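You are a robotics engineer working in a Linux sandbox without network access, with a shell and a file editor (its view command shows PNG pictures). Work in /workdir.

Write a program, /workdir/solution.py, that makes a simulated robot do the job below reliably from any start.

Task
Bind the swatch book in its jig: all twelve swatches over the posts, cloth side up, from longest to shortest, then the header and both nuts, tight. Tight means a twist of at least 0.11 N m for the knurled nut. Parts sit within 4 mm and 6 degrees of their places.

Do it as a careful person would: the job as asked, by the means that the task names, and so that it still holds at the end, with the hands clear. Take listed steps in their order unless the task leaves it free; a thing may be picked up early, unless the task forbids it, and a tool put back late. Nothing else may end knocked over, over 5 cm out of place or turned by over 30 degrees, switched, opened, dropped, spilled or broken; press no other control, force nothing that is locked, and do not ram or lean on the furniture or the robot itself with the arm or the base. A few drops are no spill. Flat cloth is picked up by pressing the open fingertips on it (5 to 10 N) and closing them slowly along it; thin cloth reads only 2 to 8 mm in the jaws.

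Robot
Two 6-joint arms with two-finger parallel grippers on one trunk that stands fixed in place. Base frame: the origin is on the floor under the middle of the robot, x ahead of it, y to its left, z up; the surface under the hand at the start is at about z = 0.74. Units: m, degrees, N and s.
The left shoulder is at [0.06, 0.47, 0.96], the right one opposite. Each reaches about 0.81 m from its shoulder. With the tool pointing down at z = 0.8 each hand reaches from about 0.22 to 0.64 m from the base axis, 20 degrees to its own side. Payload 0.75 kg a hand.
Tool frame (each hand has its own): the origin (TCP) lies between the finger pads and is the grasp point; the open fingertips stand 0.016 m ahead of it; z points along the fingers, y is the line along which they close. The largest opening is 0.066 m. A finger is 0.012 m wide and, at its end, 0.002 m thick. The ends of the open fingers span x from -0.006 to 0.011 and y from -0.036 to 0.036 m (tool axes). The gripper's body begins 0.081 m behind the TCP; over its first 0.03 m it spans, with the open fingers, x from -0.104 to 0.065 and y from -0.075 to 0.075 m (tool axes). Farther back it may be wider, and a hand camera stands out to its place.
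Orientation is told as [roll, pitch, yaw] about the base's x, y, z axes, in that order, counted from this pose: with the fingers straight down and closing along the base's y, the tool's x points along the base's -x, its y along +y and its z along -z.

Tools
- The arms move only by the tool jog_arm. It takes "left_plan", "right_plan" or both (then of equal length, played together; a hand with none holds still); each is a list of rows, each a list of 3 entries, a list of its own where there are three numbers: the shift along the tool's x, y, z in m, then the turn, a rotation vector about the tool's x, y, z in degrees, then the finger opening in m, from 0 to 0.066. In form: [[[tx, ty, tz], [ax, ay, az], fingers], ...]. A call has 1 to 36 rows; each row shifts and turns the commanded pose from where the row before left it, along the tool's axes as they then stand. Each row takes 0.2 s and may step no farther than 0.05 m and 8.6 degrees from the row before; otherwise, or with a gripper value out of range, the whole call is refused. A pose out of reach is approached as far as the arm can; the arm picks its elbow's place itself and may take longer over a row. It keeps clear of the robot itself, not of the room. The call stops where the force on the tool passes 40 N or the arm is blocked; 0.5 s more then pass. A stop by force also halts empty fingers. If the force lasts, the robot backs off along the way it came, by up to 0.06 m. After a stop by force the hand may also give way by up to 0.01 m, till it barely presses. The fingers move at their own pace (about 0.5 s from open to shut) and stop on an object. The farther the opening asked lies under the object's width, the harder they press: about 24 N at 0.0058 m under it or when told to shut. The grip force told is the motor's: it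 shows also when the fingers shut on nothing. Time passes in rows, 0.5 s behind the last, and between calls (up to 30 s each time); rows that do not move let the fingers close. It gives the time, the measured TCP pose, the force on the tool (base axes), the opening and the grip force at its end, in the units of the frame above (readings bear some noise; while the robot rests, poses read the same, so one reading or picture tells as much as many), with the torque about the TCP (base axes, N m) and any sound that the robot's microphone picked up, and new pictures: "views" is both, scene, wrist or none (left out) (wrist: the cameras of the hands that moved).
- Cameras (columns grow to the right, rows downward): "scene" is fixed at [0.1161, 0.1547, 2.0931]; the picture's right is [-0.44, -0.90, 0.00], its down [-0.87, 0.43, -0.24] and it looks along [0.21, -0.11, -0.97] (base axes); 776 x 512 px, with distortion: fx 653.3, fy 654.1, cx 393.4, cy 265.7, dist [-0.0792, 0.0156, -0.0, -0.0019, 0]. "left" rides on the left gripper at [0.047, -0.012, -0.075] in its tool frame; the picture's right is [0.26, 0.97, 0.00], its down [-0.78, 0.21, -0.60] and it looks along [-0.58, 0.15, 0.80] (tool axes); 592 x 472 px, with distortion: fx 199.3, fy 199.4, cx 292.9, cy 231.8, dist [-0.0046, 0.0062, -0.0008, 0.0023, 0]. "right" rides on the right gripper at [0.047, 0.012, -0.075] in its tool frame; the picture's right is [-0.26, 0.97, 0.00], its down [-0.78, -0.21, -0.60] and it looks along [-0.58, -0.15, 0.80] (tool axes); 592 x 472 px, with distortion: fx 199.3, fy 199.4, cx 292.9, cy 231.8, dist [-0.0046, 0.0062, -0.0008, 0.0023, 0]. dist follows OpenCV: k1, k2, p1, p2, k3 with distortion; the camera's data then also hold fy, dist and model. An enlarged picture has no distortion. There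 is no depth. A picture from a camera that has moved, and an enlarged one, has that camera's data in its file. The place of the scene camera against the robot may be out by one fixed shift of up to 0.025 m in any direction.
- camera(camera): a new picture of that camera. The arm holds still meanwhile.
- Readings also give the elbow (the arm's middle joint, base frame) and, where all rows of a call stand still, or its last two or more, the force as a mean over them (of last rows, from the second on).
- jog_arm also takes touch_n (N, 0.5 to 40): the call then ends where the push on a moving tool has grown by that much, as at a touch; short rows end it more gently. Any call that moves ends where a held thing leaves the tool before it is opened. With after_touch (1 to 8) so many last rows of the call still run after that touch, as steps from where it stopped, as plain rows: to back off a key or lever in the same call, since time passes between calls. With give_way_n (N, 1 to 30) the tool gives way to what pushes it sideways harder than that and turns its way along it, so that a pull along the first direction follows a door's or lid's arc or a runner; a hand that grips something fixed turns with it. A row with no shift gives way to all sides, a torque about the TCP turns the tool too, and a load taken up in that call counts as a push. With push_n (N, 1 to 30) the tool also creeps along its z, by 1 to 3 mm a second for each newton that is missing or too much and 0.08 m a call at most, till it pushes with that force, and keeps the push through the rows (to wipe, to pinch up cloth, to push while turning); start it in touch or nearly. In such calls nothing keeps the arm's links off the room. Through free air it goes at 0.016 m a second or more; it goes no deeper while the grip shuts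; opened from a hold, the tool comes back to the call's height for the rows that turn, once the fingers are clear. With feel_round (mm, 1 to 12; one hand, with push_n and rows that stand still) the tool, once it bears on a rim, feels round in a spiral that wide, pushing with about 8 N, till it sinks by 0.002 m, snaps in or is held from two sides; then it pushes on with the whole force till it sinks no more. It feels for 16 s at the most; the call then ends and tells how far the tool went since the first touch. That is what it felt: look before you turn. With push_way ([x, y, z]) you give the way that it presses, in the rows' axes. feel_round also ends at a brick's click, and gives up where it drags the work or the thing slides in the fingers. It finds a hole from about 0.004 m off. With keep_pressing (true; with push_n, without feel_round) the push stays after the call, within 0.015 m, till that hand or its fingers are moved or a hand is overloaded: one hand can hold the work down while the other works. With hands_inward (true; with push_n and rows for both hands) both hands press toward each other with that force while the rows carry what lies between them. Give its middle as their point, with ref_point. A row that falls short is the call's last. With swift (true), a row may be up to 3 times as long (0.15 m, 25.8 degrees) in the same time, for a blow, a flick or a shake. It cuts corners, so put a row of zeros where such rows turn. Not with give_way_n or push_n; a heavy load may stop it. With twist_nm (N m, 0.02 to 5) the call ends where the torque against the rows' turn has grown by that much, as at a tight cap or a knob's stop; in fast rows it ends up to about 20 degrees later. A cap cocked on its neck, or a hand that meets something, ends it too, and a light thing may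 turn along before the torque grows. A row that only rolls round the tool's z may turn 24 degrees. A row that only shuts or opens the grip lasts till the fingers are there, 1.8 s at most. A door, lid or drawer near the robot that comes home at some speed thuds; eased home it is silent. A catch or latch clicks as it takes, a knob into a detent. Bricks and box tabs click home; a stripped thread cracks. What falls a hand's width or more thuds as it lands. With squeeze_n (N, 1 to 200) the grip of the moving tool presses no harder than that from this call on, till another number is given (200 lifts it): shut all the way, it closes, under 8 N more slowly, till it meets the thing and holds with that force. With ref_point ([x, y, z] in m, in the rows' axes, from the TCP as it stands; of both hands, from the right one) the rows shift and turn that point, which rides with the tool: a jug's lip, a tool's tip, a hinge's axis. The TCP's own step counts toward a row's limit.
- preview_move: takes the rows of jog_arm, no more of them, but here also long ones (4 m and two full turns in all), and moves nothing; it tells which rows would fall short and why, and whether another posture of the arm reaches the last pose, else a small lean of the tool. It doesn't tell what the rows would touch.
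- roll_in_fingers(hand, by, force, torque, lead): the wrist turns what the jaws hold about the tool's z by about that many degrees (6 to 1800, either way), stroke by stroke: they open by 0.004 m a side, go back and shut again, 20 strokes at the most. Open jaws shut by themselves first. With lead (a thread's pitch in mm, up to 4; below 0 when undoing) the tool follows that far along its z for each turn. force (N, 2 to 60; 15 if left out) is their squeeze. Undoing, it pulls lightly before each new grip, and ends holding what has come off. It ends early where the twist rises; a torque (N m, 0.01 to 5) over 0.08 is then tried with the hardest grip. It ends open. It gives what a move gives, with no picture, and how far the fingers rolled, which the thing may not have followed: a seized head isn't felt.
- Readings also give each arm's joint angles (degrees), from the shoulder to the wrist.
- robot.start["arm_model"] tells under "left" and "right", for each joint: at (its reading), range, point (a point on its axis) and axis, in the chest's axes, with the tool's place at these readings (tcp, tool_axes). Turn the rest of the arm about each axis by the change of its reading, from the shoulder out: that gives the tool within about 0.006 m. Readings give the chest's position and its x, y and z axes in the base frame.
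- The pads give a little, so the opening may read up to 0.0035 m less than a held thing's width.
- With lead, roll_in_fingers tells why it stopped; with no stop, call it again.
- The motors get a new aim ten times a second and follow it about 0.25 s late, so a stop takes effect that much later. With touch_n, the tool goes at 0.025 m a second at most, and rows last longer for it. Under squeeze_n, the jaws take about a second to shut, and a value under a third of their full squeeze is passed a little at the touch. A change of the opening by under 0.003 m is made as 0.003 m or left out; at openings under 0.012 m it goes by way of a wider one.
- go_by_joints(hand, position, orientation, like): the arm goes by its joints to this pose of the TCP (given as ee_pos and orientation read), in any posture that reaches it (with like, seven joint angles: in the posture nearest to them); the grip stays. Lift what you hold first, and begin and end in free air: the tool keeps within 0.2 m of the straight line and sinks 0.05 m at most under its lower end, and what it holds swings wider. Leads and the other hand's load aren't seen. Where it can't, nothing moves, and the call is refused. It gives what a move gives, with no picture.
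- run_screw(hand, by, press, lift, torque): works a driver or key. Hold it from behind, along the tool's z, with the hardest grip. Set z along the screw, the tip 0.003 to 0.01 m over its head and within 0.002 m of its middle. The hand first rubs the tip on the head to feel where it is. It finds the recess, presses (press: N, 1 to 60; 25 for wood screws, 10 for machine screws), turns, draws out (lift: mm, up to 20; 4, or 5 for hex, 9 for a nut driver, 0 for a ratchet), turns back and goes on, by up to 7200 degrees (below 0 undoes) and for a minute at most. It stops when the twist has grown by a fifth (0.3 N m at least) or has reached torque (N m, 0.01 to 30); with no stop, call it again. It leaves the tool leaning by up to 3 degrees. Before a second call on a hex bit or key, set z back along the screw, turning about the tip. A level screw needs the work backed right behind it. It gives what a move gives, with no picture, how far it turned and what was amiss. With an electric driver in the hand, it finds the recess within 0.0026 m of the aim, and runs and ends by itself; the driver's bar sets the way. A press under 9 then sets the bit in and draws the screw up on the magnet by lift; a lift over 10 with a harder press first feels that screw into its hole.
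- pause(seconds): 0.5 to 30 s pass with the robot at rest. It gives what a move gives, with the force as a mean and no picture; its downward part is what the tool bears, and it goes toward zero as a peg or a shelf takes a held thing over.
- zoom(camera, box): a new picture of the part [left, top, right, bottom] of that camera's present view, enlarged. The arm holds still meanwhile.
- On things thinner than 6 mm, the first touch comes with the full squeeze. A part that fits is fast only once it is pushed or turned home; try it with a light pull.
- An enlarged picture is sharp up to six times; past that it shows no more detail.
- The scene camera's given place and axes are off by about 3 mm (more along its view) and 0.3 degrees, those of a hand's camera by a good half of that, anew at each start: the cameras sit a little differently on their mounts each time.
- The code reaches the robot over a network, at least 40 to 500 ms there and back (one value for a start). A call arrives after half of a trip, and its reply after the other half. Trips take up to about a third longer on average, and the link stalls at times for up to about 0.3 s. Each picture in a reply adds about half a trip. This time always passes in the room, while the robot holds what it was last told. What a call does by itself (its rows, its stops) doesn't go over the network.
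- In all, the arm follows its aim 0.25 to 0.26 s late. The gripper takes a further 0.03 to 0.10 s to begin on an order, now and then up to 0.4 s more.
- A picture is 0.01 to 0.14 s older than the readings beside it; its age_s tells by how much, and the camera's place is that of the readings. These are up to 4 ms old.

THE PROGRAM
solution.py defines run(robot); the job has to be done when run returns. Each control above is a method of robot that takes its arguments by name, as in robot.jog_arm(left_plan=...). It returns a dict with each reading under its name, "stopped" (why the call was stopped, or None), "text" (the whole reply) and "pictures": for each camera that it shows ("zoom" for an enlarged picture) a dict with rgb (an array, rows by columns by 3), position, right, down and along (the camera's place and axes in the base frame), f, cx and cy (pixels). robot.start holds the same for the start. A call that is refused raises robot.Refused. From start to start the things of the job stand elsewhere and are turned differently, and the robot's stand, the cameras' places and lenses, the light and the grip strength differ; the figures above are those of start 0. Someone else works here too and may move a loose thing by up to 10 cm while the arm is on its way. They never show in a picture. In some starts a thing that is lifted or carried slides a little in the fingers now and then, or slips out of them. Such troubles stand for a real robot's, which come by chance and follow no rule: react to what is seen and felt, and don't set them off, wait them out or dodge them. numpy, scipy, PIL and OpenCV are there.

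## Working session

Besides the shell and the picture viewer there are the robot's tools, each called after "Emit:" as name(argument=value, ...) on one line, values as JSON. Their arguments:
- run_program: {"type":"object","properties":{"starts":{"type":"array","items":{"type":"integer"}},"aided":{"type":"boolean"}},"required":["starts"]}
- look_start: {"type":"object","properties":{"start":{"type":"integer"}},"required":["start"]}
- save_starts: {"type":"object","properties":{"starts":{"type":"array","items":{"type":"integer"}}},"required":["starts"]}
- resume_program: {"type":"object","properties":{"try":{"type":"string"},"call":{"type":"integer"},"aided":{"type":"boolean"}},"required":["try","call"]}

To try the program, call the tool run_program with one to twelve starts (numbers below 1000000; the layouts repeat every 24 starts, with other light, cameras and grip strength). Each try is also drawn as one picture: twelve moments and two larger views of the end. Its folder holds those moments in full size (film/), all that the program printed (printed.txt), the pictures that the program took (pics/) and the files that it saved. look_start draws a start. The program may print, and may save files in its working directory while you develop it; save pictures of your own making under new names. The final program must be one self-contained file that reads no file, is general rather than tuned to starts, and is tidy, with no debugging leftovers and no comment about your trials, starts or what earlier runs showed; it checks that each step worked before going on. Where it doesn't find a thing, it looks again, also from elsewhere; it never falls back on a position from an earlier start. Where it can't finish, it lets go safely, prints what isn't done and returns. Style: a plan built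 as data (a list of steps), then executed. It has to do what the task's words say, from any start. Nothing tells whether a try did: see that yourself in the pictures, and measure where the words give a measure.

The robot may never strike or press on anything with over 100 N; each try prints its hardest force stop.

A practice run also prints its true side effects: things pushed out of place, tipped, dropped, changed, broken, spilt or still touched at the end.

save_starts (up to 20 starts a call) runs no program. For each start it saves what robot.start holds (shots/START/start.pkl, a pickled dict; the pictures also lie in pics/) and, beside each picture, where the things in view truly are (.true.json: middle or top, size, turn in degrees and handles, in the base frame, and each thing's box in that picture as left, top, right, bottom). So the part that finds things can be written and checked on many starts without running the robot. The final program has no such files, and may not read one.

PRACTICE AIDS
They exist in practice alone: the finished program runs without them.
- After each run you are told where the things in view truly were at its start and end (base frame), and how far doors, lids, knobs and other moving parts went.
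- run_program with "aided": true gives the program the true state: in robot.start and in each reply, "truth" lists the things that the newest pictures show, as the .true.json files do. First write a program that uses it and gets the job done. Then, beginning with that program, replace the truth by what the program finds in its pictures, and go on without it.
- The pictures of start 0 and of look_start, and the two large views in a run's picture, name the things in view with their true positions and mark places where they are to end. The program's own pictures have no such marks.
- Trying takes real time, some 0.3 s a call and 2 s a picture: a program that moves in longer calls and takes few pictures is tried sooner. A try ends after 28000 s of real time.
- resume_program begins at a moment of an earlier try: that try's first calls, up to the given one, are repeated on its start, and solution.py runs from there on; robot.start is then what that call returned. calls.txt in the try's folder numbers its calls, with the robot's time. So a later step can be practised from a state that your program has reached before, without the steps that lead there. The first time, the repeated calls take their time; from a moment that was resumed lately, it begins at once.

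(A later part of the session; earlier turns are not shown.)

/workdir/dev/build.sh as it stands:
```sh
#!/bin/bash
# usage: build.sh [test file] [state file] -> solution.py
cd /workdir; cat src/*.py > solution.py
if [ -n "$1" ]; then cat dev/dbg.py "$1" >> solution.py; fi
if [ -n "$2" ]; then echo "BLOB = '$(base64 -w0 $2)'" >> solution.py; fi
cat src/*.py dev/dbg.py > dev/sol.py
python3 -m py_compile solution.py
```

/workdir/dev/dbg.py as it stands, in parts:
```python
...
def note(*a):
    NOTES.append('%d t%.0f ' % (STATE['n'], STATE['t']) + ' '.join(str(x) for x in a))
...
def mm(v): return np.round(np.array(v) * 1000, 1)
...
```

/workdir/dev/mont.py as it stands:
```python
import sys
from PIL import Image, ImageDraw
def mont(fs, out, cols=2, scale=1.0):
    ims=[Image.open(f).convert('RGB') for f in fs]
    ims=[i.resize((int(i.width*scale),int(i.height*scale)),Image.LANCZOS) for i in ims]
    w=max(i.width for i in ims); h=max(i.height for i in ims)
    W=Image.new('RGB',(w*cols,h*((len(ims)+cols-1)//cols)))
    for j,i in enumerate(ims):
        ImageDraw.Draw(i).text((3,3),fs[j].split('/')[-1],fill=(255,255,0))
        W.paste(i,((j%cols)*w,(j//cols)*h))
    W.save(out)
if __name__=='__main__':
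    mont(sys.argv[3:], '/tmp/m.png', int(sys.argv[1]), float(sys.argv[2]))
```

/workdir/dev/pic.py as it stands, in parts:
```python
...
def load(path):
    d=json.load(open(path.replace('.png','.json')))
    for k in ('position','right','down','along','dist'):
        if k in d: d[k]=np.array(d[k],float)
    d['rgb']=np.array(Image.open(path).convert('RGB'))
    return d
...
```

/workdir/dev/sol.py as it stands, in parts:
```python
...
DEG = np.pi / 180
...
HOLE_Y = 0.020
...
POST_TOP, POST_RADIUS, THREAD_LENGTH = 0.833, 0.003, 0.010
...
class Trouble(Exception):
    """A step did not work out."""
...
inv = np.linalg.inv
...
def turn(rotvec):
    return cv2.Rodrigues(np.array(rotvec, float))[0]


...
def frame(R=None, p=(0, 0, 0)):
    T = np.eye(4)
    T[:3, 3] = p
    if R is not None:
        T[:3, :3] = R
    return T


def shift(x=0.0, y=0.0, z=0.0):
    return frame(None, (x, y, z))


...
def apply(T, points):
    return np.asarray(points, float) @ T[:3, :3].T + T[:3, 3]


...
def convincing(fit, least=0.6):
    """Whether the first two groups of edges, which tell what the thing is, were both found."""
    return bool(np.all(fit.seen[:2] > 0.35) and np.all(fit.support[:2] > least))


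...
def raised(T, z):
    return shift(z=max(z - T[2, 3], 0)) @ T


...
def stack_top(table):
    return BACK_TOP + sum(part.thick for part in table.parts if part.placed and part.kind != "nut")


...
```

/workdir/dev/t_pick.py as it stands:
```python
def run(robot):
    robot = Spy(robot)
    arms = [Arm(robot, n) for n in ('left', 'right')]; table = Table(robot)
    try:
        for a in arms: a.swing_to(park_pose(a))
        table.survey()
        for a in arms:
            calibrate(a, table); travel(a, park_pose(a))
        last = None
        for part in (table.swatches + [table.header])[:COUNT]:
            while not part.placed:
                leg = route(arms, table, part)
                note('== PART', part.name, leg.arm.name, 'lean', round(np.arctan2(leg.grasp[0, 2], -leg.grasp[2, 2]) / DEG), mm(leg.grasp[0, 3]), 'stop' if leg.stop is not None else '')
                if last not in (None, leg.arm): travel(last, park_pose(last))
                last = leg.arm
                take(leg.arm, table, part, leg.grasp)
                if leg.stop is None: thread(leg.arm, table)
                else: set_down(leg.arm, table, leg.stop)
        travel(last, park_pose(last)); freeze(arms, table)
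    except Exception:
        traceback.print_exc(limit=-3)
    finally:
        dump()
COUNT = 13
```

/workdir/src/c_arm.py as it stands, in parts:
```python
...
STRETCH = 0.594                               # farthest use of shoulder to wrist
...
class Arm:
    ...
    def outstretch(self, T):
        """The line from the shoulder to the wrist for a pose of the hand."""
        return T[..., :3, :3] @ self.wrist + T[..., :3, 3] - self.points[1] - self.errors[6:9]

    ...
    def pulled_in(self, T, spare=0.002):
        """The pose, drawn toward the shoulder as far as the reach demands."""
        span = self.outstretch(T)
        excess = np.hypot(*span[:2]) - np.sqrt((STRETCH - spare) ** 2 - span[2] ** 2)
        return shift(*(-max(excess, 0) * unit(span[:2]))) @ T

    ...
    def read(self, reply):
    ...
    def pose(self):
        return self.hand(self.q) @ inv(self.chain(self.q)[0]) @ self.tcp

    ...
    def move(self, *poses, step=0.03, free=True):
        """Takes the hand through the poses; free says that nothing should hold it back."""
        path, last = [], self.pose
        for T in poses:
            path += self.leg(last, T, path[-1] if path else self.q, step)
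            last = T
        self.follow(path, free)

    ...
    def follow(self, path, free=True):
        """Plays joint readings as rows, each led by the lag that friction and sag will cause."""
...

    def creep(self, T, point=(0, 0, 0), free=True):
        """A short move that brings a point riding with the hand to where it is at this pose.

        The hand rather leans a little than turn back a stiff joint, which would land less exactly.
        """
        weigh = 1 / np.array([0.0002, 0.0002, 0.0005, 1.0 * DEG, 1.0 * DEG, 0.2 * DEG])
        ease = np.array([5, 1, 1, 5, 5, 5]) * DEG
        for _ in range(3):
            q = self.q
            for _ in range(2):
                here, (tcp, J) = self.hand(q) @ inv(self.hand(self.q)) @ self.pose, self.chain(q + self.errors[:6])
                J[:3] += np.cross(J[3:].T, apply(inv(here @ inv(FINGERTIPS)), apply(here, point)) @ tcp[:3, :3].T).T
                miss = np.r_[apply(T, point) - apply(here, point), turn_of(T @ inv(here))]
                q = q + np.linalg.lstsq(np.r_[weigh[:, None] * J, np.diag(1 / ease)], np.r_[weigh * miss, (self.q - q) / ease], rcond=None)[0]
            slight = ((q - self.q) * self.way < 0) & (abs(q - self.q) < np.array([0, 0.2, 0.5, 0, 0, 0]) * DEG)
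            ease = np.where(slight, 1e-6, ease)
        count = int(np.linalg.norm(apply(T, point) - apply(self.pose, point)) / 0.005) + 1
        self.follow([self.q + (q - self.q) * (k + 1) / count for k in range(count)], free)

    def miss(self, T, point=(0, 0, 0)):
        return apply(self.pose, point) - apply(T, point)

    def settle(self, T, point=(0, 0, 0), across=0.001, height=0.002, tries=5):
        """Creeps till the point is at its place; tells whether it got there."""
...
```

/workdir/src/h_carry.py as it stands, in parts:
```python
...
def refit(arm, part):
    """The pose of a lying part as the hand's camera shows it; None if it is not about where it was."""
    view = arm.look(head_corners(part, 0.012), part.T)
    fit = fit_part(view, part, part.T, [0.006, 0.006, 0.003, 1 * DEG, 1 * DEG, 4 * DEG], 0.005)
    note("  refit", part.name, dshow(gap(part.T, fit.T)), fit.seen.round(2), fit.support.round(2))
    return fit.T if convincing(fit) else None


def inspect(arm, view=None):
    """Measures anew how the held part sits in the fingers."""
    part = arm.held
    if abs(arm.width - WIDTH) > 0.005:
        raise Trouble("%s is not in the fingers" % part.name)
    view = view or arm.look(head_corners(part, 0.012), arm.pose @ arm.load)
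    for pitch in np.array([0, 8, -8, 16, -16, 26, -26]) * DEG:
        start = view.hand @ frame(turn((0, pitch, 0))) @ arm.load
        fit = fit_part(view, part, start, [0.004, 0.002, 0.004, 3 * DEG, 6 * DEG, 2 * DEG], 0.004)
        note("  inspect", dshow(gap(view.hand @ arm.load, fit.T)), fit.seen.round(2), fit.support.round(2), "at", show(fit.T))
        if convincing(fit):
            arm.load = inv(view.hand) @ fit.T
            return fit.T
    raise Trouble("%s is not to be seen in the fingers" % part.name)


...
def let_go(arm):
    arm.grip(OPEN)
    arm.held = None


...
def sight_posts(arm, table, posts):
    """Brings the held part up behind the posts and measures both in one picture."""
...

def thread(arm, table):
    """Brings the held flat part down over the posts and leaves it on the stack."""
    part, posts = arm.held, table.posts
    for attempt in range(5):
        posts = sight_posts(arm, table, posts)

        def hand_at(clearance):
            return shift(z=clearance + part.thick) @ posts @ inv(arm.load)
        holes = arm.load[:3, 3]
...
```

Emit:
run_program(starts=[0,3], aided=true)

```text
start 0: the program ran to its end; ended at 119 s after 66 calls; force stops 0; side effects: wbook black is still touched; picture: runs/014_start0/film.png
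truly, at the start (base frame, m): black swatch middle [0.356, -0.136, 0.756], turned -88.0 degrees; brown swatch middle [0.369, 0.341, 0.756], turned -85.0 degrees; red swatch middle [0.359, -0.224, 0.756], turned -88.0 degrees; orange swatch middle [0.376, 0.253, 0.756], turned -85.0 degrees; yellow swatch middle [0.361, -0.312, 0.756], turned -88.0 degrees; green swatch middle [0.384, 0.166, 0.756], turned -85.0 degrees; teal swatch middle [0.534, -0.218, 0.756], turned -88.0 degrees; blue swatch middle [0.551, 0.269, 0.756], turned -85.0 degrees; purple swatch middle [0.531, -0.131, 0.756], turned -88.0 degrees; pink swatch middle [0.536, -0.306, 0.756], turned -88.0 degrees; beige swatch middle [0.543, 0.357, 0.756], turned -85.0 degrees; white swatch middle [0.558, 0.181, 0.756], turned -85.0 degrees; book header middle [0.63, -0.1, 0.745], turned -56.0 degrees; knurled nut middle [0.633, 0.242, 0.748], turned -74.0 degrees; knurled nut middle [0.617, 0.023, 0.748], turned 77.0 degrees; ribbed board middle [0.446, -0.221, 0.747], turned -88.0 degrees
truly, at the end (base frame, m): black swatch middle [0.452, 0.019, 0.829], turned -90.0 degrees; brown swatch middle [0.369, 0.341, 0.756], turned -85.0 degrees; red swatch middle [0.359, -0.224, 0.756], turned -88.0 degrees; orange swatch middle [0.376, 0.253, 0.756], turned -85.0 degrees; yellow swatch middle [0.361, -0.312, 0.756], turned -88.0 degrees; green swatch middle [0.384, 0.166, 0.756], turned -85.0 degrees; teal swatch middle [0.534, -0.218, 0.756], turned -88.0 degrees; blue swatch middle [0.551, 0.269, 0.756], turned -85.0 degrees; purple swatch middle [0.531, -0.131, 0.756], turned -88.0 degrees; pink swatch middle [0.536, -0.306, 0.756], turned -88.0 degrees; beige swatch middle [0.543, 0.357, 0.756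], turned -85.0 degrees; white swatch middle [0.558, 0.181, 0.756], turned -85.0 degrees; book header middle [0.63, -0.1, 0.745], turned -56.0 degrees; knurled nut middle [0.633, 0.242, 0.748], turned -74.0 degrees; knurled nut middle [0.617, 0.023, 0.748], turned 77.0 degrees; swatch book back middle [0.451, 0.02, 0.791], turned -90.0 degrees
Traceback (most recent call last):
  File "solution.py", line 1378, in run
    if leg.stop is None: thread(leg.arm, table)
                         ~~~~~~^^^^^^^^^^^^^^^^
  File "solution.py", line 1304, in thread
    seen = inspect(arm)
  File "solution.py", line 1218, in inspect
    raise Trouble("%s is not to be seen in the fingers" % part.name)
<run_path>.Trouble: swatch 1 is not to be seen in the fingers

start 3: the program ran to its end; ended at 299 s after 200 calls; force stops 0; side effects: wbook orange is still touched; picture: runs/014_start3/film.png
truly, at the start (base frame, m): black swatch middle [0.361, -0.116, 0.756], turned -69.0 degrees; brown swatch middle [0.38, 0.373, 0.756], turned -92.0 degrees; red swatch middle [0.392, -0.199, 0.756], turned -69.0 degrees; orange swatch middle [0.377, 0.285, 0.756], turned -92.0 degrees; yellow swatch middle [0.423, -0.281, 0.756], turned -69.0 degrees; green swatch middle [0.375, 0.197, 0.756], turned -92.0 degrees; teal swatch middle [0.556, -0.137, 0.756], turned -69.0 degrees; blue swatch middle [0.552, 0.28, 0.756], turned -92.0 degrees; purple swatch middle [0.525, -0.055, 0.756], turned -69.0 degrees; pink swatch middle [0.587, -0.22, 0.756], turned -69.0 degrees; beige swatch middle [0.555, 0.368, 0.756], turned -92.0 degrees; white swatch middle [0.55, 0.192, 0.756], turned -92.0 degrees; book header middle [0.292, 0.124, 0.745], turned -144.0 degrees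; knurled nut middle [0.664, -0.113, 0.748], turned -67.0 degrees; knurled nut middle [0.614, 0.091, 0.748], turned -72.0 degrees; ribbed board middle [0.465, 0.282, 0.747], turned -92.0 degrees
truly, at the end (base frame, m): black swatch middle [0.455, 0.071, 0.758], turned -90.0 degrees; brown swatch middle [0.46, 0.071, 0.763], turned -90.0 degrees; red swatch middle [0.465, 0.071, 0.768], turned -90.0 degrees; orange swatch middle [0.474, 0.068, 0.805], turned -90.0 degrees; yellow swatch middle [0.423, -0.281, 0.756], turned -69.0 degrees; green swatch middle [0.375, 0.197, 0.756], turned -92.0 degrees; teal swatch middle [0.556, -0.137, 0.756], turned -69.0 degrees; blue swatch middle [0.552, 0.28, 0.756], turned -92.0 degrees; purple swatch middle [0.525, -0.055, 0.756], turned -69.0 degrees; pink swatch middle [0.587, -0.22, 0.756], turned -69.0 degrees; beige swatch middle [0.555, 0.368, 0.756], turned -92.0 degrees; white swatch middle [0.55, 0.192, 0.756], turned -92.0 degrees; book header middle [0.292, 0.124, 0.745], turned -144.0 degrees; knurled nut middle [0.664, -0.113, 0.748], turned -67.0 degrees; knurled nut middle [0.614, 0.091, 0.748], turned -72.0 degrees; swatch book back middle [0.453, 0.07, 0.791], turned -90.0 degrees
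Traceback (most recent call last):
  File "solution.py", line 445, in leg
    path.append(self.joints_for(frame(R, start + t * (end - start) - R @ self.wrist), path[-1]))
                ~~~~~~~~~~~~~~~^^^^^^^^^^^^^^^^^^^^^^^^^^^^^^^^^^^^^^^^^^^^^^^^^^^^^^^^^^^^^^^^
  File "solution.py", line 359, in joints_for
    q = self.joints_for_tcp(T @ inv(self.hand(q)) @ self.chain(q)[0], q)
  File "solution.py", line 355, in joints_for_tcp
    raise Trouble("a pose is out of reach")
<run_path>.Trouble: a pose is out of reach
```

```bash
cd /workdir; tail -22 runs/014_start0/notes.txt; echo; sed -n '21,200p' runs/014_start3/notes.txt | grep -v "post score" | tail -50; ls runs/014_start0/pics | tail -5
```

```text
52 t101   down [1.  1.  0.8] [-0.1  0.1 -0.1] [-0.5  1.  -1.2]
53 t102   grip 57.0 24.2 [-0.5  0.7 -1.4]
55 t104   inspect [0.4 0.1 0.1] [-0.1 -0.8  0. ] [1.   1.   0.38 0.  ] [1.   1.   0.91 0.  ] at [ 419.3 -137.7  789.4] yaw 1.6 tilt [-0.7  0.2]
58 t108   inspect [ 0.3 -0.  -0.1] [0.  0.3 0.1] [1.   1.   0.32 0.  ] [1. 1. 1. 0.] at [489.1  12.7 820.9] yaw -0.5 tilt [0.7 0.2]
58 t108    post score 1.47 fall 97
58 t108    post score 1.58 fall 95
58 t108   posts [-0.3  0.2  1. ]
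59 t112    above [-0.9  1.1 -1.8]
60 t113    above [-0.1  0.7  1.2]
60 t113    settle 0 [-0.1  0.7  3.7] 0.0
61 t114    settle 1 [-0.8  0.1 -2.6] 0.0
62 t115    settle 2 [ 1.4 -1.3 -1.2] 0.1
63 t116    settle 3 [1.1 0.1 1.6] 0.0
64 t117    settle 4 [-0.2 -0.8  1.1] 0.0
65 t118    lowered [-0.3 -1.  -0.1]
66 t118   inspect [-0.2 -0.   0.1] [-0.1 -0.4 -0.2] [1.   1.   0.38 0.  ] [0.58 0.97 1.   0.  ] at [516.1  13.4 831.2] yaw -0.6 tilt [0.1 0.8]
66 t118   inspect [ 1.4  1.5 -8.6] [2.4 9.  1.9] [1.  1.  0.4 0. ] [0.   0.2  0.62 0.  ] at [517.7  14.9 822.4] yaw 1.2 tilt [ 9.4 -1.6]
66 t118   inspect [ 0.8 -1.4 10.4] [ 2.8 -7.9  1.1] [1.   1.   0.43 0.  ] [0.29 0.31 0.27 0.  ] at [517.2  12.2 841.4] yaw 0.8 tilt [-7.3 -2.1]
66 t118   inspect [  0.3  -0.9 -21.1] [ 1.2 17.4 -1. ] [1.  1.  0.4 0. ] [0.   0.   0.12 0.  ] at [516.4  12.2 809.9] yaw -1.6 tilt [17.6 -0.8]
66 t118   inspect [ 2.4 -1.4 18. ] [ -1.6 -16.7   2.5] [1.   1.   0.42 0.  ] [0.08 0.4  0.16 0.  ] at [518.8  12.3 849. ] yaw 1.8 tilt [-16.   2.]
66 t118   inspect [ -5.    0.1 -33.4] [ 0.8 27.9 -0. ] [1.  1.  0.4 0. ] [0.   0.   0.08 0.  ] at [511.   13.1 797.6] yaw -0.7 tilt [27.2 -0.4]
66 t118   inspect [-7.  -2.  28.7] [ -1.1 -23.   -3. ] [0.5  0.23 0.38 0.  ] [0.33 0.62 0.17 0.  ] at [509.5  11.9 859.8] yaw -3.6 tilt [-21.9   2.6]

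158 t251    settle 1 [-1.1 -0.9 -0.5] 0.0
159 t252    settle 2 [-0.2  0.6  0.6] 0.0
160 t253    lowered [-0.7 -0.2 -1.3]
161 t253   inspect [ 0. -0. -0.] [-0.  0. -0.] [1.   1.   0.33 0.  ] [0.71 1.   1.   0.  ] at [529.6  66.1 829.2] yaw 0.1 tilt [ 0.5 -0.3]
161 t253   DEPTH swatch 3 left 0 9.2 [-0.5 -0.3 -4.3]
162 t255    carried [ 0.9 -0.7 -1. ] [0.3, -1.7, 3.3]
163 t255   inspect [-0. -0. -0.] [ 0.  -0.1 -0. ] [1.   1.   0.33 0.  ] [0.71 0.91 1.   0.  ] at [530.8  65.8 811.1] yaw 0.2 tilt [ 0.1 -0.3]
164 t257    carried [ 0.4 -0.4  0.1] [0.4, -1.5, 3.3]
165 t257   inspect [-0. -0.  0.] [0.2 0.1 0.3] [1.   1.   0.33 0.  ] [0.75 0.89 1.   0.  ] at [530.2  66.2 793.9] yaw 0.3 tilt [ 0.  -0.2]
166 t259    carried [-0.  -0.1 -0.3] [0.0, -1.3, 2.4]
167 t259   inspect [ 0.   0.  -0.1] [-0.1 -0.2 -0.3] [1.   1.   0.33 0.  ] [0.75 0.89 1.   0.  ] at [530.4  66.4 774.8] yaw 0.1 tilt [-0.1  0.1]
170 t262   refit swatch 3 [ 0.2  0.  -0.3] [ 0.  -0.5 -0.1] [1.   1.   0.42 0.  ] [0.71 0.89 1.   0.  ]
170 t262 == PART swatch 4 left lean 10 -59.0 
172 t266   refit swatch 4 [0.4 0.5 0.1] [ 0.2 -0.5  0.4] [1.   1.   0.43 0.  ] [1. 1. 1. 0.]
173 t268   down [1.9 0.3 1.1] [0.1 0.2 0.4] [-1.6  0.3 -1.4]
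174 t268   refit swatch 4 [ 0.  -0.1  0.3] [ 0.1 -0.6 -0.1] [1.   1.   0.45 0.  ] [1.   1.   0.96 0.  ]
175 t269   down [-2.8 -1.2 -0.7] [ 0.1 -0.4  0.1] [ 2.6 -1.3  1.2]
176 t270   grip 56.8 32.4 [ 2.5 -2.1  0.9]
178 t272   inspect [-0.1  0.1  0.1] [-0.4 -0.6 -0.1] [1.   1.   0.32 0.  ] [1. 1. 1. 0.] at [437.8 275.7 789.5] yaw -1.2 tilt [-0.4  0.5]
181 t277   inspect [-0.  0. -0.] [-0.   0.1 -0. ] [1.   1.   0.32 0.  ] [1. 1. 1. 0.] at [500.6  66.8 822. ] yaw -0.2 tilt [ 0.3 -0.3]
181 t277   posts [1.5 0.6 0.8]
182 t280    above [-1.8 -0.6 -2.8]
183 t281    above [-0.5 -1.1 -0.7]
183 t281    settle 0 [-0.5 -1.1  1.8] 0.0
184 t282    settle 1 [-0.1 -1.3  0.2] 0.0
185 t282    settle 2 [-0.2 -0.2  0.1] 0.0
186 t284    lowered [ 1.4 -1.7  6.6]
187 t284   inspect [-0.2 -0.   2.8] [ 0.2 -2.9  0.2] [1.   1.   0.32 0.  ] [1.   1.   0.89 0.  ] at [531.3  64.6 837.9] yaw 0.5 tilt [-3.  -0.2]
187 t284   DEPTH swatch 4 left 0 0.8 [ 0.9 -1.9  4.1]
191 t288   inspect [-0.1  0.   0.3] [-0.1 -0.3 -0.1] [1.   1.   0.32 0.  ] [1. 1. 1. 0.] at [503.   67.1 824.2] yaw -0.1 tilt [-0.3  0.1]
191 t288   posts [1.4 0.5 0.6]
192 t291    above [-0.8 -0.4 -1.4]
193 t292    above [ 0.9 -1.6  0.2]
193 t292    settle 0 [ 0.9 -1.6  2.7] 0.0
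194 t293    settle 1 [ 0.2  0.2 -0.2] 0.0
195 t294    lowered [ 0.3  0.6 -1.2]
196 t294   inspect [ 0.1  0.  -0.1] [ 0.  -0.1  0.1] [1.   1.   0.32 0.  ] [0.75 1.   1.   0.  ] at [530.8  67.1 829.5] yaw 0.2 tilt [ 0.2 -0.4]
196 t294   DEPTH swatch 4 left 1 9.0 [ 0.4  0.7 -4.1]
197 t296    carried [ 1.5 -0.6  4.1] [-1.1, -0.9, 7.0]
198 t296   inspect [-1.6 -1.4  1.5] [-1.9  7.1 -3.1] [1.  1.  0.3 0. ] [0.17 0.2  0.61 0.  ] at [530.3  64.7 819.3] yaw -2.5 tilt [6.8 1.9]
198 t296   inspect [-3.3 -1.8 -5.6] [-1.6 11.9 -2.9] [1.  1.  0.3 0. ] [0.   0.77 0.56 0.  ] at [528.6  64.3 812.1] yaw -2.2 tilt [11.6  1.4]
198 t296   inspect [-1.5  0.1 10.7] [  0.2 -10.6   0. ] [1.   1.   0.33 0.  ] [0.71 1.   1.   0.  ] at [530.3  66.1 828.5] yaw 0.5 tilt [-10.7  -0.2]
199 t299    carried [ 3.5 -2.2 11.1] [-10.9, 10.0, 7.4]
200 t299   inspect [-4.  -1.5  2.3] [-1.9 -3.4 -0.9] [1.   1.   0.28 0.  ] [0.17 0.09 0.53 0.  ] at [529.8  62.6 810.7] yaw -0.4 tilt [-4.3  2.6]
200 t299   inspect [-0.7 -0.7 -7.2] [0.3 9.1 1.6] [1.  1.  0.3 0. ] [0.   0.54 0.33 0.  ] at [533.2  63.4 801.2] yaw 2.2 tilt [8.1 0.6]
200 t299   inspect [-4.  -1.4  9. ] [ -2.2 -10.6  -1.6] [1.   1.   0.27 0.  ] [0.08 0.31 0.5  0.  ] at [529.6  62.8 817.4] yaw -1.3 tilt [-11.4   2.9]
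200 t299   inspect [ -3.6  -0.7 -13.5] [ 1.7 17.5  1.6] [1.   1.   0.32 0.  ] [0.   0.   0.32 0.  ] at [530.5  63.3 794.9] yaw 1.9 tilt [16.4 -0.7]
200 t299   inspect [-4.6 -0.2 19.1] [  2.9 -20.4   0.7] [1.   0.46 0.28 0.  ] [0.42 0.81 0.94 0.  ] at [528.9  64.1 827.5] yaw 1.8 tilt [-20.8  -2.6]
200 t299   inspect [ -4.3  -1.7 -24.9] [-0.9 28.7  2.2] [1.   1.   0.33 0.  ] [0.   0.03 0.2  0.  ] at [530.   62.2 783.5] yaw 2.9 tilt [26.7  2.3]
200 t299   inspect [-4.3  0.3 20.2] [ -0.9 -21.8   0.2] [1.   0.37 0.3  0.  ] [0.83 1.   0.94 0.  ] at [529.2  64.6 828.6] yaw 0.5 tilt [-22.1   1.3]
068_zoom.png
071_zoom.json
071_zoom.png
081_zoom.json
081_zoom.png
```

```bash
cd /workdir; ls runs/014_start3/pics | sort -n | tail -14 | tr '\n' ' '; f0=$(ls runs/014_start0/pics/*.png | sort -t/ -k4 -n | tail -2); f3=$(ls runs/014_start3/pics/*.png | sort -t/ -k4 -n | tail -4); python3 dev/mont.py 3 0.55 $f0 $f3
```

```text
206_zoom.json 206_zoom.png 210_zoom.json 210_zoom.png 216_zoom.json 216_zoom.png 220_zoom.json 220_zoom.png 226_zoom.json 226_zoom.png 228_zoom.json 228_zoom.png 230_zoom.json 230_zoom.png 
```

View /tmp/m.png

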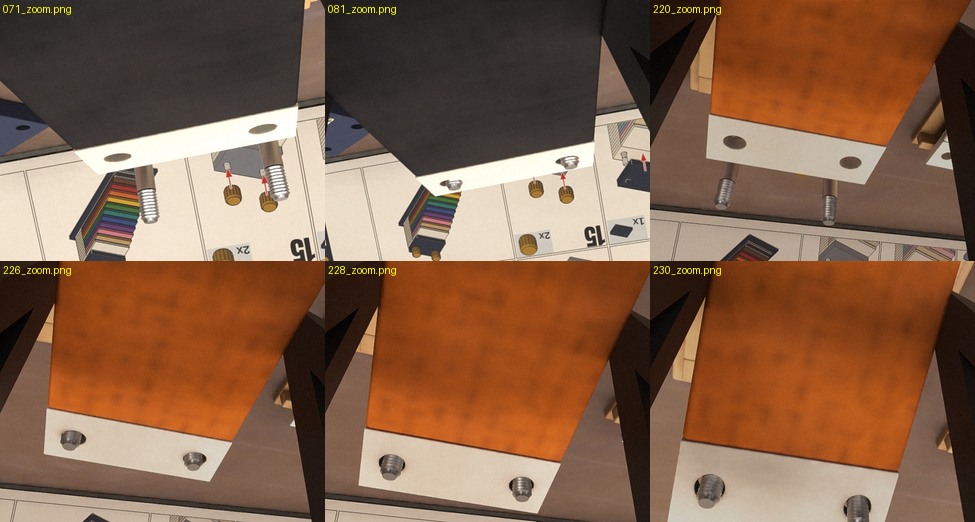

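```bash
cd /workdir; python3 - <<'EOF'
p='/workdir/src/c_arm.py'; s=open(p).read()
s=s.replace("""    def creep(self, T, point=(0, 0, 0), free=True):
        \"\"\"A short move that brings a point riding with the hand to where it is at this pose.
""","""    def creep(self, T, point=(0, 0, 0), free=True, stir=0.0):
        \"\"\"A short move that brings a point riding with the hand to where it is at this pose, and stirs it there.
""")
s=s.replace("""        self.follow([self.q + (q - self.q) * (k + 1) / count for k in range(count)], free)
""","""        path = [self.q + (q - self.q) * (k + 1) / count for k in range(count)]
        if stir:
            sway = np.linalg.pinv(J[:2] * (1, 0, 0, 0, 1, 0))
            path += [q + sway @ (np.cos(k * 0.8), np.sin(k * 0.8)) * stir * np.sin(np.pi * k / 24) for k in range(1, 25)]
        self.follow(path, free)
""")
open(p,'w').write(s)
p='/workdir/src/h_carry.py'; s=open(p).read()
s=s.replace("""        if convincing(fit):
            arm.load""","""        if convincing(fit, 0.45) and fit.support[:2].sum() > 1.3:
            arm.load""")
i=s.index("def thread(")
s=s[:i]+'''def holding(arm, T):
    """The hand's pose for a pose of the held part; at the end of its reach, the part's tail may hang a little."""
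    for pitch in np.arange(7) * DEG:
        hand = T @ frame(turn((0, -pitch, 0))) @ inv(arm.load)
        if np.linalg.norm(arm.outstretch(hand)) < STRETCH + 0.004:
            return hand
    raise Trouble("%s sits too far askew in the fingers" % arm.held.name)


def lower(arm, posts, depth):
    """Takes the held part's underside this far below the tips, stirring where it catches; tells if it got there."""
    part, holes = arm.held, arm.load[:3, 3]
    goal = holding(arm, shift(z=part.thick - depth) @ posts)
    for stir in (0, 0.0013, 0.002, 0.0028):
        arm.creep(goal, holes, free=False, stir=stir)
        note("   lowered", mm(arm.miss(goal, holes)))
        seen = inspect(arm)
        reached = posts[2, 3] - apply(seen, [(0, y, -part.thick) for y in (-HOLE_Y, HOLE_Y)])[:, 2].max()
        note("  DEPTH", part.name, arm.name, mm(stir), mm(depth), mm(reached), mm(seen[:2, 3] - posts[:2, 3]))
        if reached > depth - 0.004:
            return True
    return False


def thread(arm, table):
    """Brings the held flat part down over the posts and leaves it on the stack."""
    part, posts = arm.held, table.posts
    last = max(POST_TOP - stack_top(table) - 0.005, THREAD_LENGTH + 0.007)
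    stages = np.r_[0.008, np.linspace(THREAD_LENGTH + 0.007, last, int(np.ceil((last - THREAD_LENGTH - 0.007) / 0.014)) + 1)]
    for attempt in range(4):
        posts = sight_posts(arm, table, posts)
        above = holding(arm, shift(z=part.thick + 0.008) @ posts)
        arm.move(arm.pulled_in(raised(arm.pose, above[2, 3])), above, step=0.008)
        arm.settle(shift(z=-0.004) @ above, arm.load[:3, 3], across=0.0013, height=0.003, tries=2)
        if all(lower(arm, posts, depth) for depth in stages):
            break
        arm.move(holding(arm, shift(z=part.thick + 0.010) @ posts), step=0.006, free=False)
    else:
        raise Trouble("%s did not go over the posts" % part.name)
    let_go(arm)
    part.T = shift(z=stack_top(table) + part.thick - POST_TOP) @ posts
    arm.move(arm.pulled_in(shift(z=0.02) @ arm.pose), step=0.01)
    seen = refit(arm, part)
    part.placed = True
'''
open(p,'w').write(s)
EOF
dev/build.sh dev/t_pick.py
```

```text
(no output)
```

Emit:
run_program(starts=[0,3], aided=true)

```text
start 0: the program ran to its end; ended at 591 s after 381 calls; force stops 0; side effects: wbook header is still touched; picture: runs/015_start0/film.png
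truly, at the start (base frame, m): black swatch middle [0.356, -0.136, 0.756], turned -88.0 degrees; brown swatch middle [0.369, 0.341, 0.756], turned -85.0 degrees; red swatch middle [0.359, -0.224, 0.756], turned -88.0 degrees; orange swatch middle [0.376, 0.253, 0.756], turned -85.0 degrees; yellow swatch middle [0.361, -0.312, 0.756], turned -88.0 degrees; green swatch middle [0.384, 0.166, 0.756], turned -85.0 degrees; teal swatch middle [0.534, -0.218, 0.756], turned -88.0 degrees; blue swatch middle [0.551, 0.269, 0.756], turned -85.0 degrees; purple swatch middle [0.531, -0.131, 0.756], turned -88.0 degrees; pink swatch middle [0.536, -0.306, 0.756], turned -88.0 degrees; beige swatch middle [0.543, 0.357, 0.756], turned -85.0 degrees; white swatch middle [0.558, 0.181, 0.756], turned -85.0 degrees; book header middle [0.63, -0.1, 0.745], turned -56.0 degrees; knurled nut middle [0.633, 0.242, 0.748], turned -74.0 degrees; knurled nut middle [0.617, 0.023, 0.748], turned 77.0 degrees; ribbed board middle [0.446, -0.221, 0.747], turned -88.0 degrees
truly, at the end (base frame, m): black swatch middle [0.454, 0.019, 0.757], turned -90.0 degrees; brown swatch middle [0.459, 0.022, 0.762], turned -91.0 degrees; red swatch middle [0.464, 0.02, 0.767], turned -90.0 degrees; orange swatch middle [0.469, 0.021, 0.772], turned -91.0 degrees; green swatch middle [0.479, 0.02, 0.782], turned -90.0 degrees; teal swatch middle [0.483, 0.019, 0.787], turned -90.0 degrees; blue swatch middle [0.488, 0.02, 0.792], turned -90.0 degrees; purple swatch middle [0.493, 0.02, 0.797], turned -90.0 degrees; pink swatch middle [0.498, 0.021, 0.802], turned -90.0 degrees; beige swatch middle [0.503, 0.019, 0.807], turned -90.0 degrees; white swatch middle [0.509, 0.02, 0.812], turned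 -90.0 degrees; book header middle [0.481, 0.02, 0.829], turned -90.0 degrees; knurled nut middle [0.633, 0.242, 0.748], turned -74.0 degrees; knurled nut middle [0.617, 0.023, 0.748], turned 77.0 degrees; swatch book back middle [0.452, 0.02, 0.791], turned -90.0 degrees; ribbed board middle [0.464, 0.261, 0.747], turned -85.0 degrees
Traceback (most recent call last):
  File "solution.py", line 1322, in thread
    posts = sight_posts(arm, table, posts)
  File "solution.py", line 1284, in sight_posts
    view.cover(part.corners(0.0005), inspect(arm, view))
                                     ~~~~~~~^^^^^^^^^^^
  File "solution.py", line 1222, in inspect
    raise Trouble("%s is not to be seen in the fingers" % part.name)
<run_path>.Trouble: the header is not to be seen in the fingers

start 3: the program ran to its end; ended at 132 s after 65 calls; force stops 0; side effects: none; picture: runs/015_start3/film.png
truly, at the start (base frame, m): black swatch middle [0.361, -0.116, 0.756], turned -69.0 degrees; brown swatch middle [0.38, 0.373, 0.756], turned -92.0 degrees; red swatch middle [0.392, -0.199, 0.756], turned -69.0 degrees; orange swatch middle [0.377, 0.285, 0.756], turned -92.0 degrees; yellow swatch middle [0.423, -0.281, 0.756], turned -69.0 degrees; green swatch middle [0.375, 0.197, 0.756], turned -92.0 degrees; teal swatch middle [0.556, -0.137, 0.756], turned -69.0 degrees; blue swatch middle [0.552, 0.28, 0.756], turned -92.0 degrees; purple swatch middle [0.525, -0.055, 0.756], turned -69.0 degrees; pink swatch middle [0.587, -0.22, 0.756], turned -69.0 degrees; beige swatch middle [0.555, 0.368, 0.756], turned -92.0 degrees; white swatch middle [0.55, 0.192, 0.756], turned -92.0 degrees; book header middle [0.292, 0.124, 0.745], turned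 -144.0 degrees; knurled nut middle [0.664, -0.113, 0.748], turned -67.0 degrees; knurled nut middle [0.614, 0.091, 0.748], turned -72.0 degrees; ribbed board middle [0.465, 0.282, 0.747], turned -92.0 degrees
truly, at the end (base frame, m): black swatch middle [0.275, -0.059, 0.742], turned -180.0 degrees; brown swatch middle [0.38, 0.373, 0.756], turned -92.0 degrees; red swatch middle [0.392, -0.199, 0.756], turned -69.0 degrees; orange swatch middle [0.377, 0.285, 0.756], turned -92.0 degrees; yellow swatch middle [0.423, -0.281, 0.756], turned -69.0 degrees; green swatch middle [0.375, 0.197, 0.756], turned -92.0 degrees; teal swatch middle [0.556, -0.137, 0.756], turned -69.0 degrees; blue swatch middle [0.552, 0.28, 0.756], turned -92.0 degrees; purple swatch middle [0.525, -0.055, 0.756], turned -69.0 degrees; pink swatch middle [0.587, -0.22, 0.756], turned -69.0 degrees; beige swatch middle [0.555, 0.368, 0.756], turned -92.0 degrees; white swatch middle [0.55, 0.192, 0.756], turned -92.0 degrees; book header middle [0.292, 0.124, 0.745], turned -144.0 degrees; knurled nut middle [0.664, -0.113, 0.748], turned -67.0 degrees; knurled nut middle [0.614, 0.091, 0.748], turned -72.0 degrees; swatch book back middle [0.452, 0.07, 0.791], turned -90.0 degrees
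Traceback (most recent call last):
  File "solution.py", line 1391, in run
    take(leg.arm, table, part, leg.grasp)
    ~~~~^^^^^^^^^^^^^^^^^^^^^^^^^^^^^^^^^
  File "solution.py", line 1232, in take
    raise Trouble("%s is not where it was" % part.name)
<run_path>.Trouble: swatch 1 is not where it was
```

```bash
cd /workdir; grep -E "PART|DEPTH" runs/015_start0/notes.txt; tail -16 runs/015_start0/notes.txt; echo; tail -14 runs/015_start3/notes.txt; f0=$(ls runs/015_start0/pics/*.png | sort -t/ -k4 -n | tail -3); f3=$(ls runs/015_start3/pics/*.png | sort -t/ -k4 -n | tail -3); python3 dev/mont.py 3 0.7 $f0 $f3
```

```text
47 t99 == PART swatch 1 right lean 30 -74.0 
63 t122   DEPTH swatch 1 right 0 8.0 7.2 [-0.7 -0.8]
65 t123   DEPTH swatch 1 right 0 17.0 16.1 [-0.5  0.2]
67 t125   DEPTH swatch 1 right 0 31.0 33.4 [-1.  -0.2]
69 t127   DEPTH swatch 1 right 0 45.0 45.3 [-0.8 -0.1]
71 t129   DEPTH swatch 1 right 0 59.0 59.7 [-0.7 -0.4]
73 t131   DEPTH swatch 1 right 0 73.0 72.1 [-0.1 -0.9]
76 t134 == PART swatch 2 left lean 20 -69.0 
92 t163   DEPTH swatch 2 left 0 8.0 9.0 [-0.4  0.4]
94 t165   DEPTH swatch 2 left 0 17.0 15.4 [-0.3  0.8]
96 t167   DEPTH swatch 2 left 0 29.7 29.3 [-0.   0.1]
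98 t168   DEPTH swatch 2 left 0 42.5 43.8 [-0.4  0.5]
100 t170   DEPTH swatch 2 left 0 55.2 54.3 [ 0.3 -0.4]
102 t172   DEPTH swatch 2 left 0 68.0 69.4 [-0.2  1. ]
105 t175 == PART swatch 3 right lean 30 -64.0 
121 t203   DEPTH swatch 3 right 0 8.0 10.1 [-0.4 -1. ]
123 t205   DEPTH swatch 3 right 0 17.0 18.1 [ 0.2 -0.6]
125 t207   DEPTH swatch 3 right 0 28.5 30.1 [-0.1 -0.7]
127 t209   DEPTH swatch 3 right 0 40.0 41.2 [-0.7  0.3]
129 t211   DEPTH swatch 3 right 0 51.5 53.1 [-0.3 -1.3]
131 t213   DEPTH swatch 3 right 0 63.0 63.5 [ 0.8 -0.9]
134 t216 == PART swatch 4 left lean 20 -59.0 
151 t245   DEPTH swatch 4 left 0 8.0 0.2 [ 0.3 -1.9]
153 t251   DEPTH swatch 4 left 1.3 8.0 9.4 [0.2 0.5]
155 t253   DEPTH swatch 4 left 0 17.0 19.6 [-0.1  1.3]
157 t255   DEPTH swatch 4 left 0 30.7 31.7 [ 1.  -0.4]
159 t257   DEPTH swatch 4 left 0 44.3 44.7 [0.9 0.2]
161 t259   DEPTH swatch 4 left 0 58.0 58.6 [0.7 1.9]
164 t262 == PART swatch 5 right lean 35 -54.0 
180 t290   DEPTH swatch 5 right 0 8.0 9.1 [-0.9 -1. ]
182 t291   DEPTH swatch 5 right 0 17.0 18.2 [-0.9 -1.2]
184 t293   DEPTH swatch 5 right 0 29.0 27.8 [-0.4 -0.7]
186 t295   DEPTH swatch 5 right 0 41.0 43.2 [-1.2 -1.8]
188 t297   DEPTH swatch 5 right 0 53.0 55.4 [-1.2 -2.2]
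191 t300 == PART swatch 6 left lean 25 -49.0 
207 t328   DEPTH swatch 6 left 0 8.0 7.0 [0.1 0.5]
209 t330   DEPTH swatch 6 left 0 17.0 15.7 [-0.3  0.8]
211 t332   DEPTH swatch 6 left 0 27.3 28.5 [-0.8  2. ]
213 t334   DEPTH swatch 6 left 0 37.7 37.1 [-0.3  1. ]
215 t336   DEPTH swatch 6 left 0 48.0 49.2 [-1.1  0.8]
218 t339 == PART swatch 7 right lean 35 -44.0 
234 t368   DEPTH swatch 7 right 0 8.0 4.0 [0.2 1.2]
236 t370   DEPTH swatch 7 right 0 17.0 18.2 [-0.2 -0.2]
238 t372   DEPTH swatch 7 right 0 30.0 29.6 [-0.4 -0.5]
240 t374   DEPTH swatch 7 right 0 43.0 44.1 [-0.9 -1.7]
243 t376 == PART swatch 8 left lean 25 -39.0 
260 t406   DEPTH swatch 8 left 0 8.0 6.8 [ 0.3 -0.5]
262 t408   DEPTH swatch 8 left 0 17.0 16.6 [-0.2  0.5]
264 t410   DEPTH swatch 8 left 0 27.5 28.4 [-0.8  1.6]
266 t412   DEPTH swatch 8 left 0 38.0 38.2 [-0.7  0.5]
269 t415 == PART swatch 9 right lean 35 -54.0 
285 t443   DEPTH swatch 9 right 0 8.0 7.2 [-0.4  0.1]
287 t445   DEPTH swatch 9 right 0 17.0 15.8 [-0.3  0.2]
289 t447   DEPTH swatch 9 right 0 25.0 25.2 [-0.2 -0.3]
291 t448   DEPTH swatch 9 right 0 33.0 34.0 [-0.1 -0.2]
294 t452 == PART swatch 10 right lean 35 -49.0 
309 t475   DEPTH swatch 10 right 0 8.0 7.9 [-0.1  0.7]
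311 t476   DEPTH swatch 10 right 0 17.0 10.7 [0.8 1.2]
313 t483   DEPTH swatch 10 right 1.3 17.0 19.6 [-0.4 -1.8]
315 t484   DEPTH swatch 10 right 0 28.0 27.6 [ 0.2 -0.2]
318 t487 == PART swatch 11 left lean 30 -24.0 
335 t518   DEPTH swatch 11 left 0 8.0 5.1 [-0.5 -1.4]
337 t520   DEPTH swatch 11 left 0 17.0 18.5 [1.3 0.8]
339 t521   DEPTH swatch 11 left 0 23.0 20.8 [-1.2 -0.1]
342 t524 == PART swatch 12 left lean 30 -19.0 
358 t547   DEPTH swatch 12 left 0 8.0 0.3 [ 1.6 -2.6]
360 t553   DEPTH swatch 12 left 1.3 8.0 0.3 [ 2.4 -2.8]
362 t560   DEPTH swatch 12 left 2.0 8.0 9.5 [0.8 0. ]
364 t561   DEPTH swatch 12 left 0 17.0 14.3 [ 0.3 -0.6]
366 t563   DEPTH swatch 12 left 0 18.0 17.4 [ 0.2 -0.1]
369 t567 == PART the header right lean 40 -9.0 
366 t563   DEPTH swatch 12 left 0 18.0 17.4 [ 0.2 -0.1]
369 t567   refit swatch 12 [ 0.2 -0.1 -0.9] [-0.1 -0.7 -0.2] [1. 1. 1. 1.] [0.67 0.94 1.   1.  ]
369 t567 == PART the header right lean 40 -9.0 
372 t579   refit the header [-0.5 -0.3  0.3] [ 0.1 -0.2 -0.1] [1. 1.] [1.   0.98]
373 t581   down [-0.8 -0.7  0.4] [ 0.3  0.1 -0.2] [ 1.1 -0.1  0.2]
374 t581   refit the header [-0.1  0.2 -0.1] [-0.  -0.2 -0. ] [1. 1.] [1.   0.97]
375 t582   down [-2.4 -1.2 -1.9] [ 0.4 -0.  -0.1] [ 1.2 -0.6  3. ]
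376 t584   grip 57.0 23.8 [0.8 1.9 2.7]
378 t585   inspect [ 1.8  0.1 -0.3] [ 0.5 -0.8  0.3] [1.   0.65] [1. 1.] at [ 624.8 -100.1  777.9] yaw 34.5 tilt [-0.1 -0.7]
381 t591   inspect [ 7.2  0.2 -1.7] [ 2.  -6.2  3.7] [1.   0.77] [0.33 0.55] at [487.2  14.5 834.3] yaw 3.2 tilt [-5.9 -2.4]
381 t591   inspect [ 5.  -0.2 -3.4] [ 0.3 10.4  1.9] [1.   0.73] [0.   0.79] at [485.   14.1 832.7] yaw 1.3 tilt [10.5 -0.5]
381 t591   inspect [2.1 0.2 0.5] [-0.5 -5.  -0.6] [1.   0.71] [0.29 0.55] at [482.1  14.5 836.6] yaw -1.2 tilt [-4.8  0.4]
381 t591   inspect [ 5.2 -0.1 -3.4] [ 0.3 10.4  1.8] [1.   0.73] [0.   0.83] at [485.2  14.2 832.6] yaw 1.2 tilt [10.5 -0.5]
381 t591   inspect [-0.4  0.1  2.5] [-0.7 -6.3 -0.7] [1.   0.73] [0.42 0.52] at [479.6  14.4 838.6] yaw -1.4 tilt [-6.1  0.5]
381 t591   inspect [ 1.  -0.5 -3.1] [-0.3 26.  -0.1] [1.   0.68] [0.25 0.36] at [481.   13.8 832.9] yaw -0.7 tilt [25.3 -0.2]
381 t591   inspect [-5.8  1.   5.3] [ -2.  -30.5  -0.5] [1.   0.77] [0.38 0.41] at [474.2  15.4 841.4] yaw -1.6 tilt [-28.9   2.1]

46 t92 cal right 5 fingers 0.99 [ 0.1  0.2 -0.2] before [-0.2 -0.1 -0.2] rms 0.15
46 t92 errors [ 0.46 -0.13  0.13 -1.74 -1.69  1.27] [-3.6 -4.4  2.2] [-0.24 -0.06  0.15] [0.3 0.8 0.6] [-0.08 -0.02  0.   -0.24 -0.27  0.27 -0.01  0.23]
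47 t97 == PART swatch 1 right lean 0 -74.0 stop
49 t102   refit swatch 1 [0.5 0.7 1. ] [-0.1 -0.3  0.1] [1.   1.   0.35 0.  ] [1. 1. 1. 0.]
50 t103   down [-0.1 -0.6 -0.1] [ 0.2 -0.1 -0.2] [ 0.3 -0.5  0.1]
51 t103   refit swatch 1 [0.1 0.1 0.3] [-0.1 -0.4  0. ] [1.   1.   0.37 0.  ] [1. 1. 1. 0.]
52 t105   down [ 0.7 -0.4  1.6] [ 0.2  0.2 -0.2] [-0.5 -0.6 -1.6]
53 t106   grip 56.8 32.2 [ 0.4  0.6 -1.8]
55 t108   inspect [0.7 0.  0.2] [ 0.1 -0.9 -0.1] [1.   1.   0.35 0.  ] [1. 1. 1. 0.] at [431.5 -96.  786.8] yaw 20.5 tilt [-0.4 -0. ]
57 t114   inspect [ 9.  -0.1 -5.7] [ 0.5 -0.7  0.1] [1.  1.  0.4 0. ] [0.   0.31 0.92 0.  ] at [287.2 -92.8 752.9] yaw -89.8 tilt [-0.6  0.9]
57 t114   inspect [-0.   0.  -5.9] [-0.3 -0.1 -0. ] [1.   1.   0.33 0.  ] [1. 1. 1. 0.] at [287.3 -83.7 752.7] yaw -89.8 tilt [0.1 0.3]
62 t119   refit swatch 1 [-1.  -0.5  1. ] [-0.  -0.3  0.1] [1.   1.   0.35 0.  ] [1. 1. 1. 0.]
62 t119 == PART swatch 1 left lean 5 -74.0 
65 t132   refit swatch 1 [-0.9 -2.6 -1.5] [0.7 0.4 0.4] [1.   1.   0.35 0.  ] [0.17 0.34 1.   0.  ]
```

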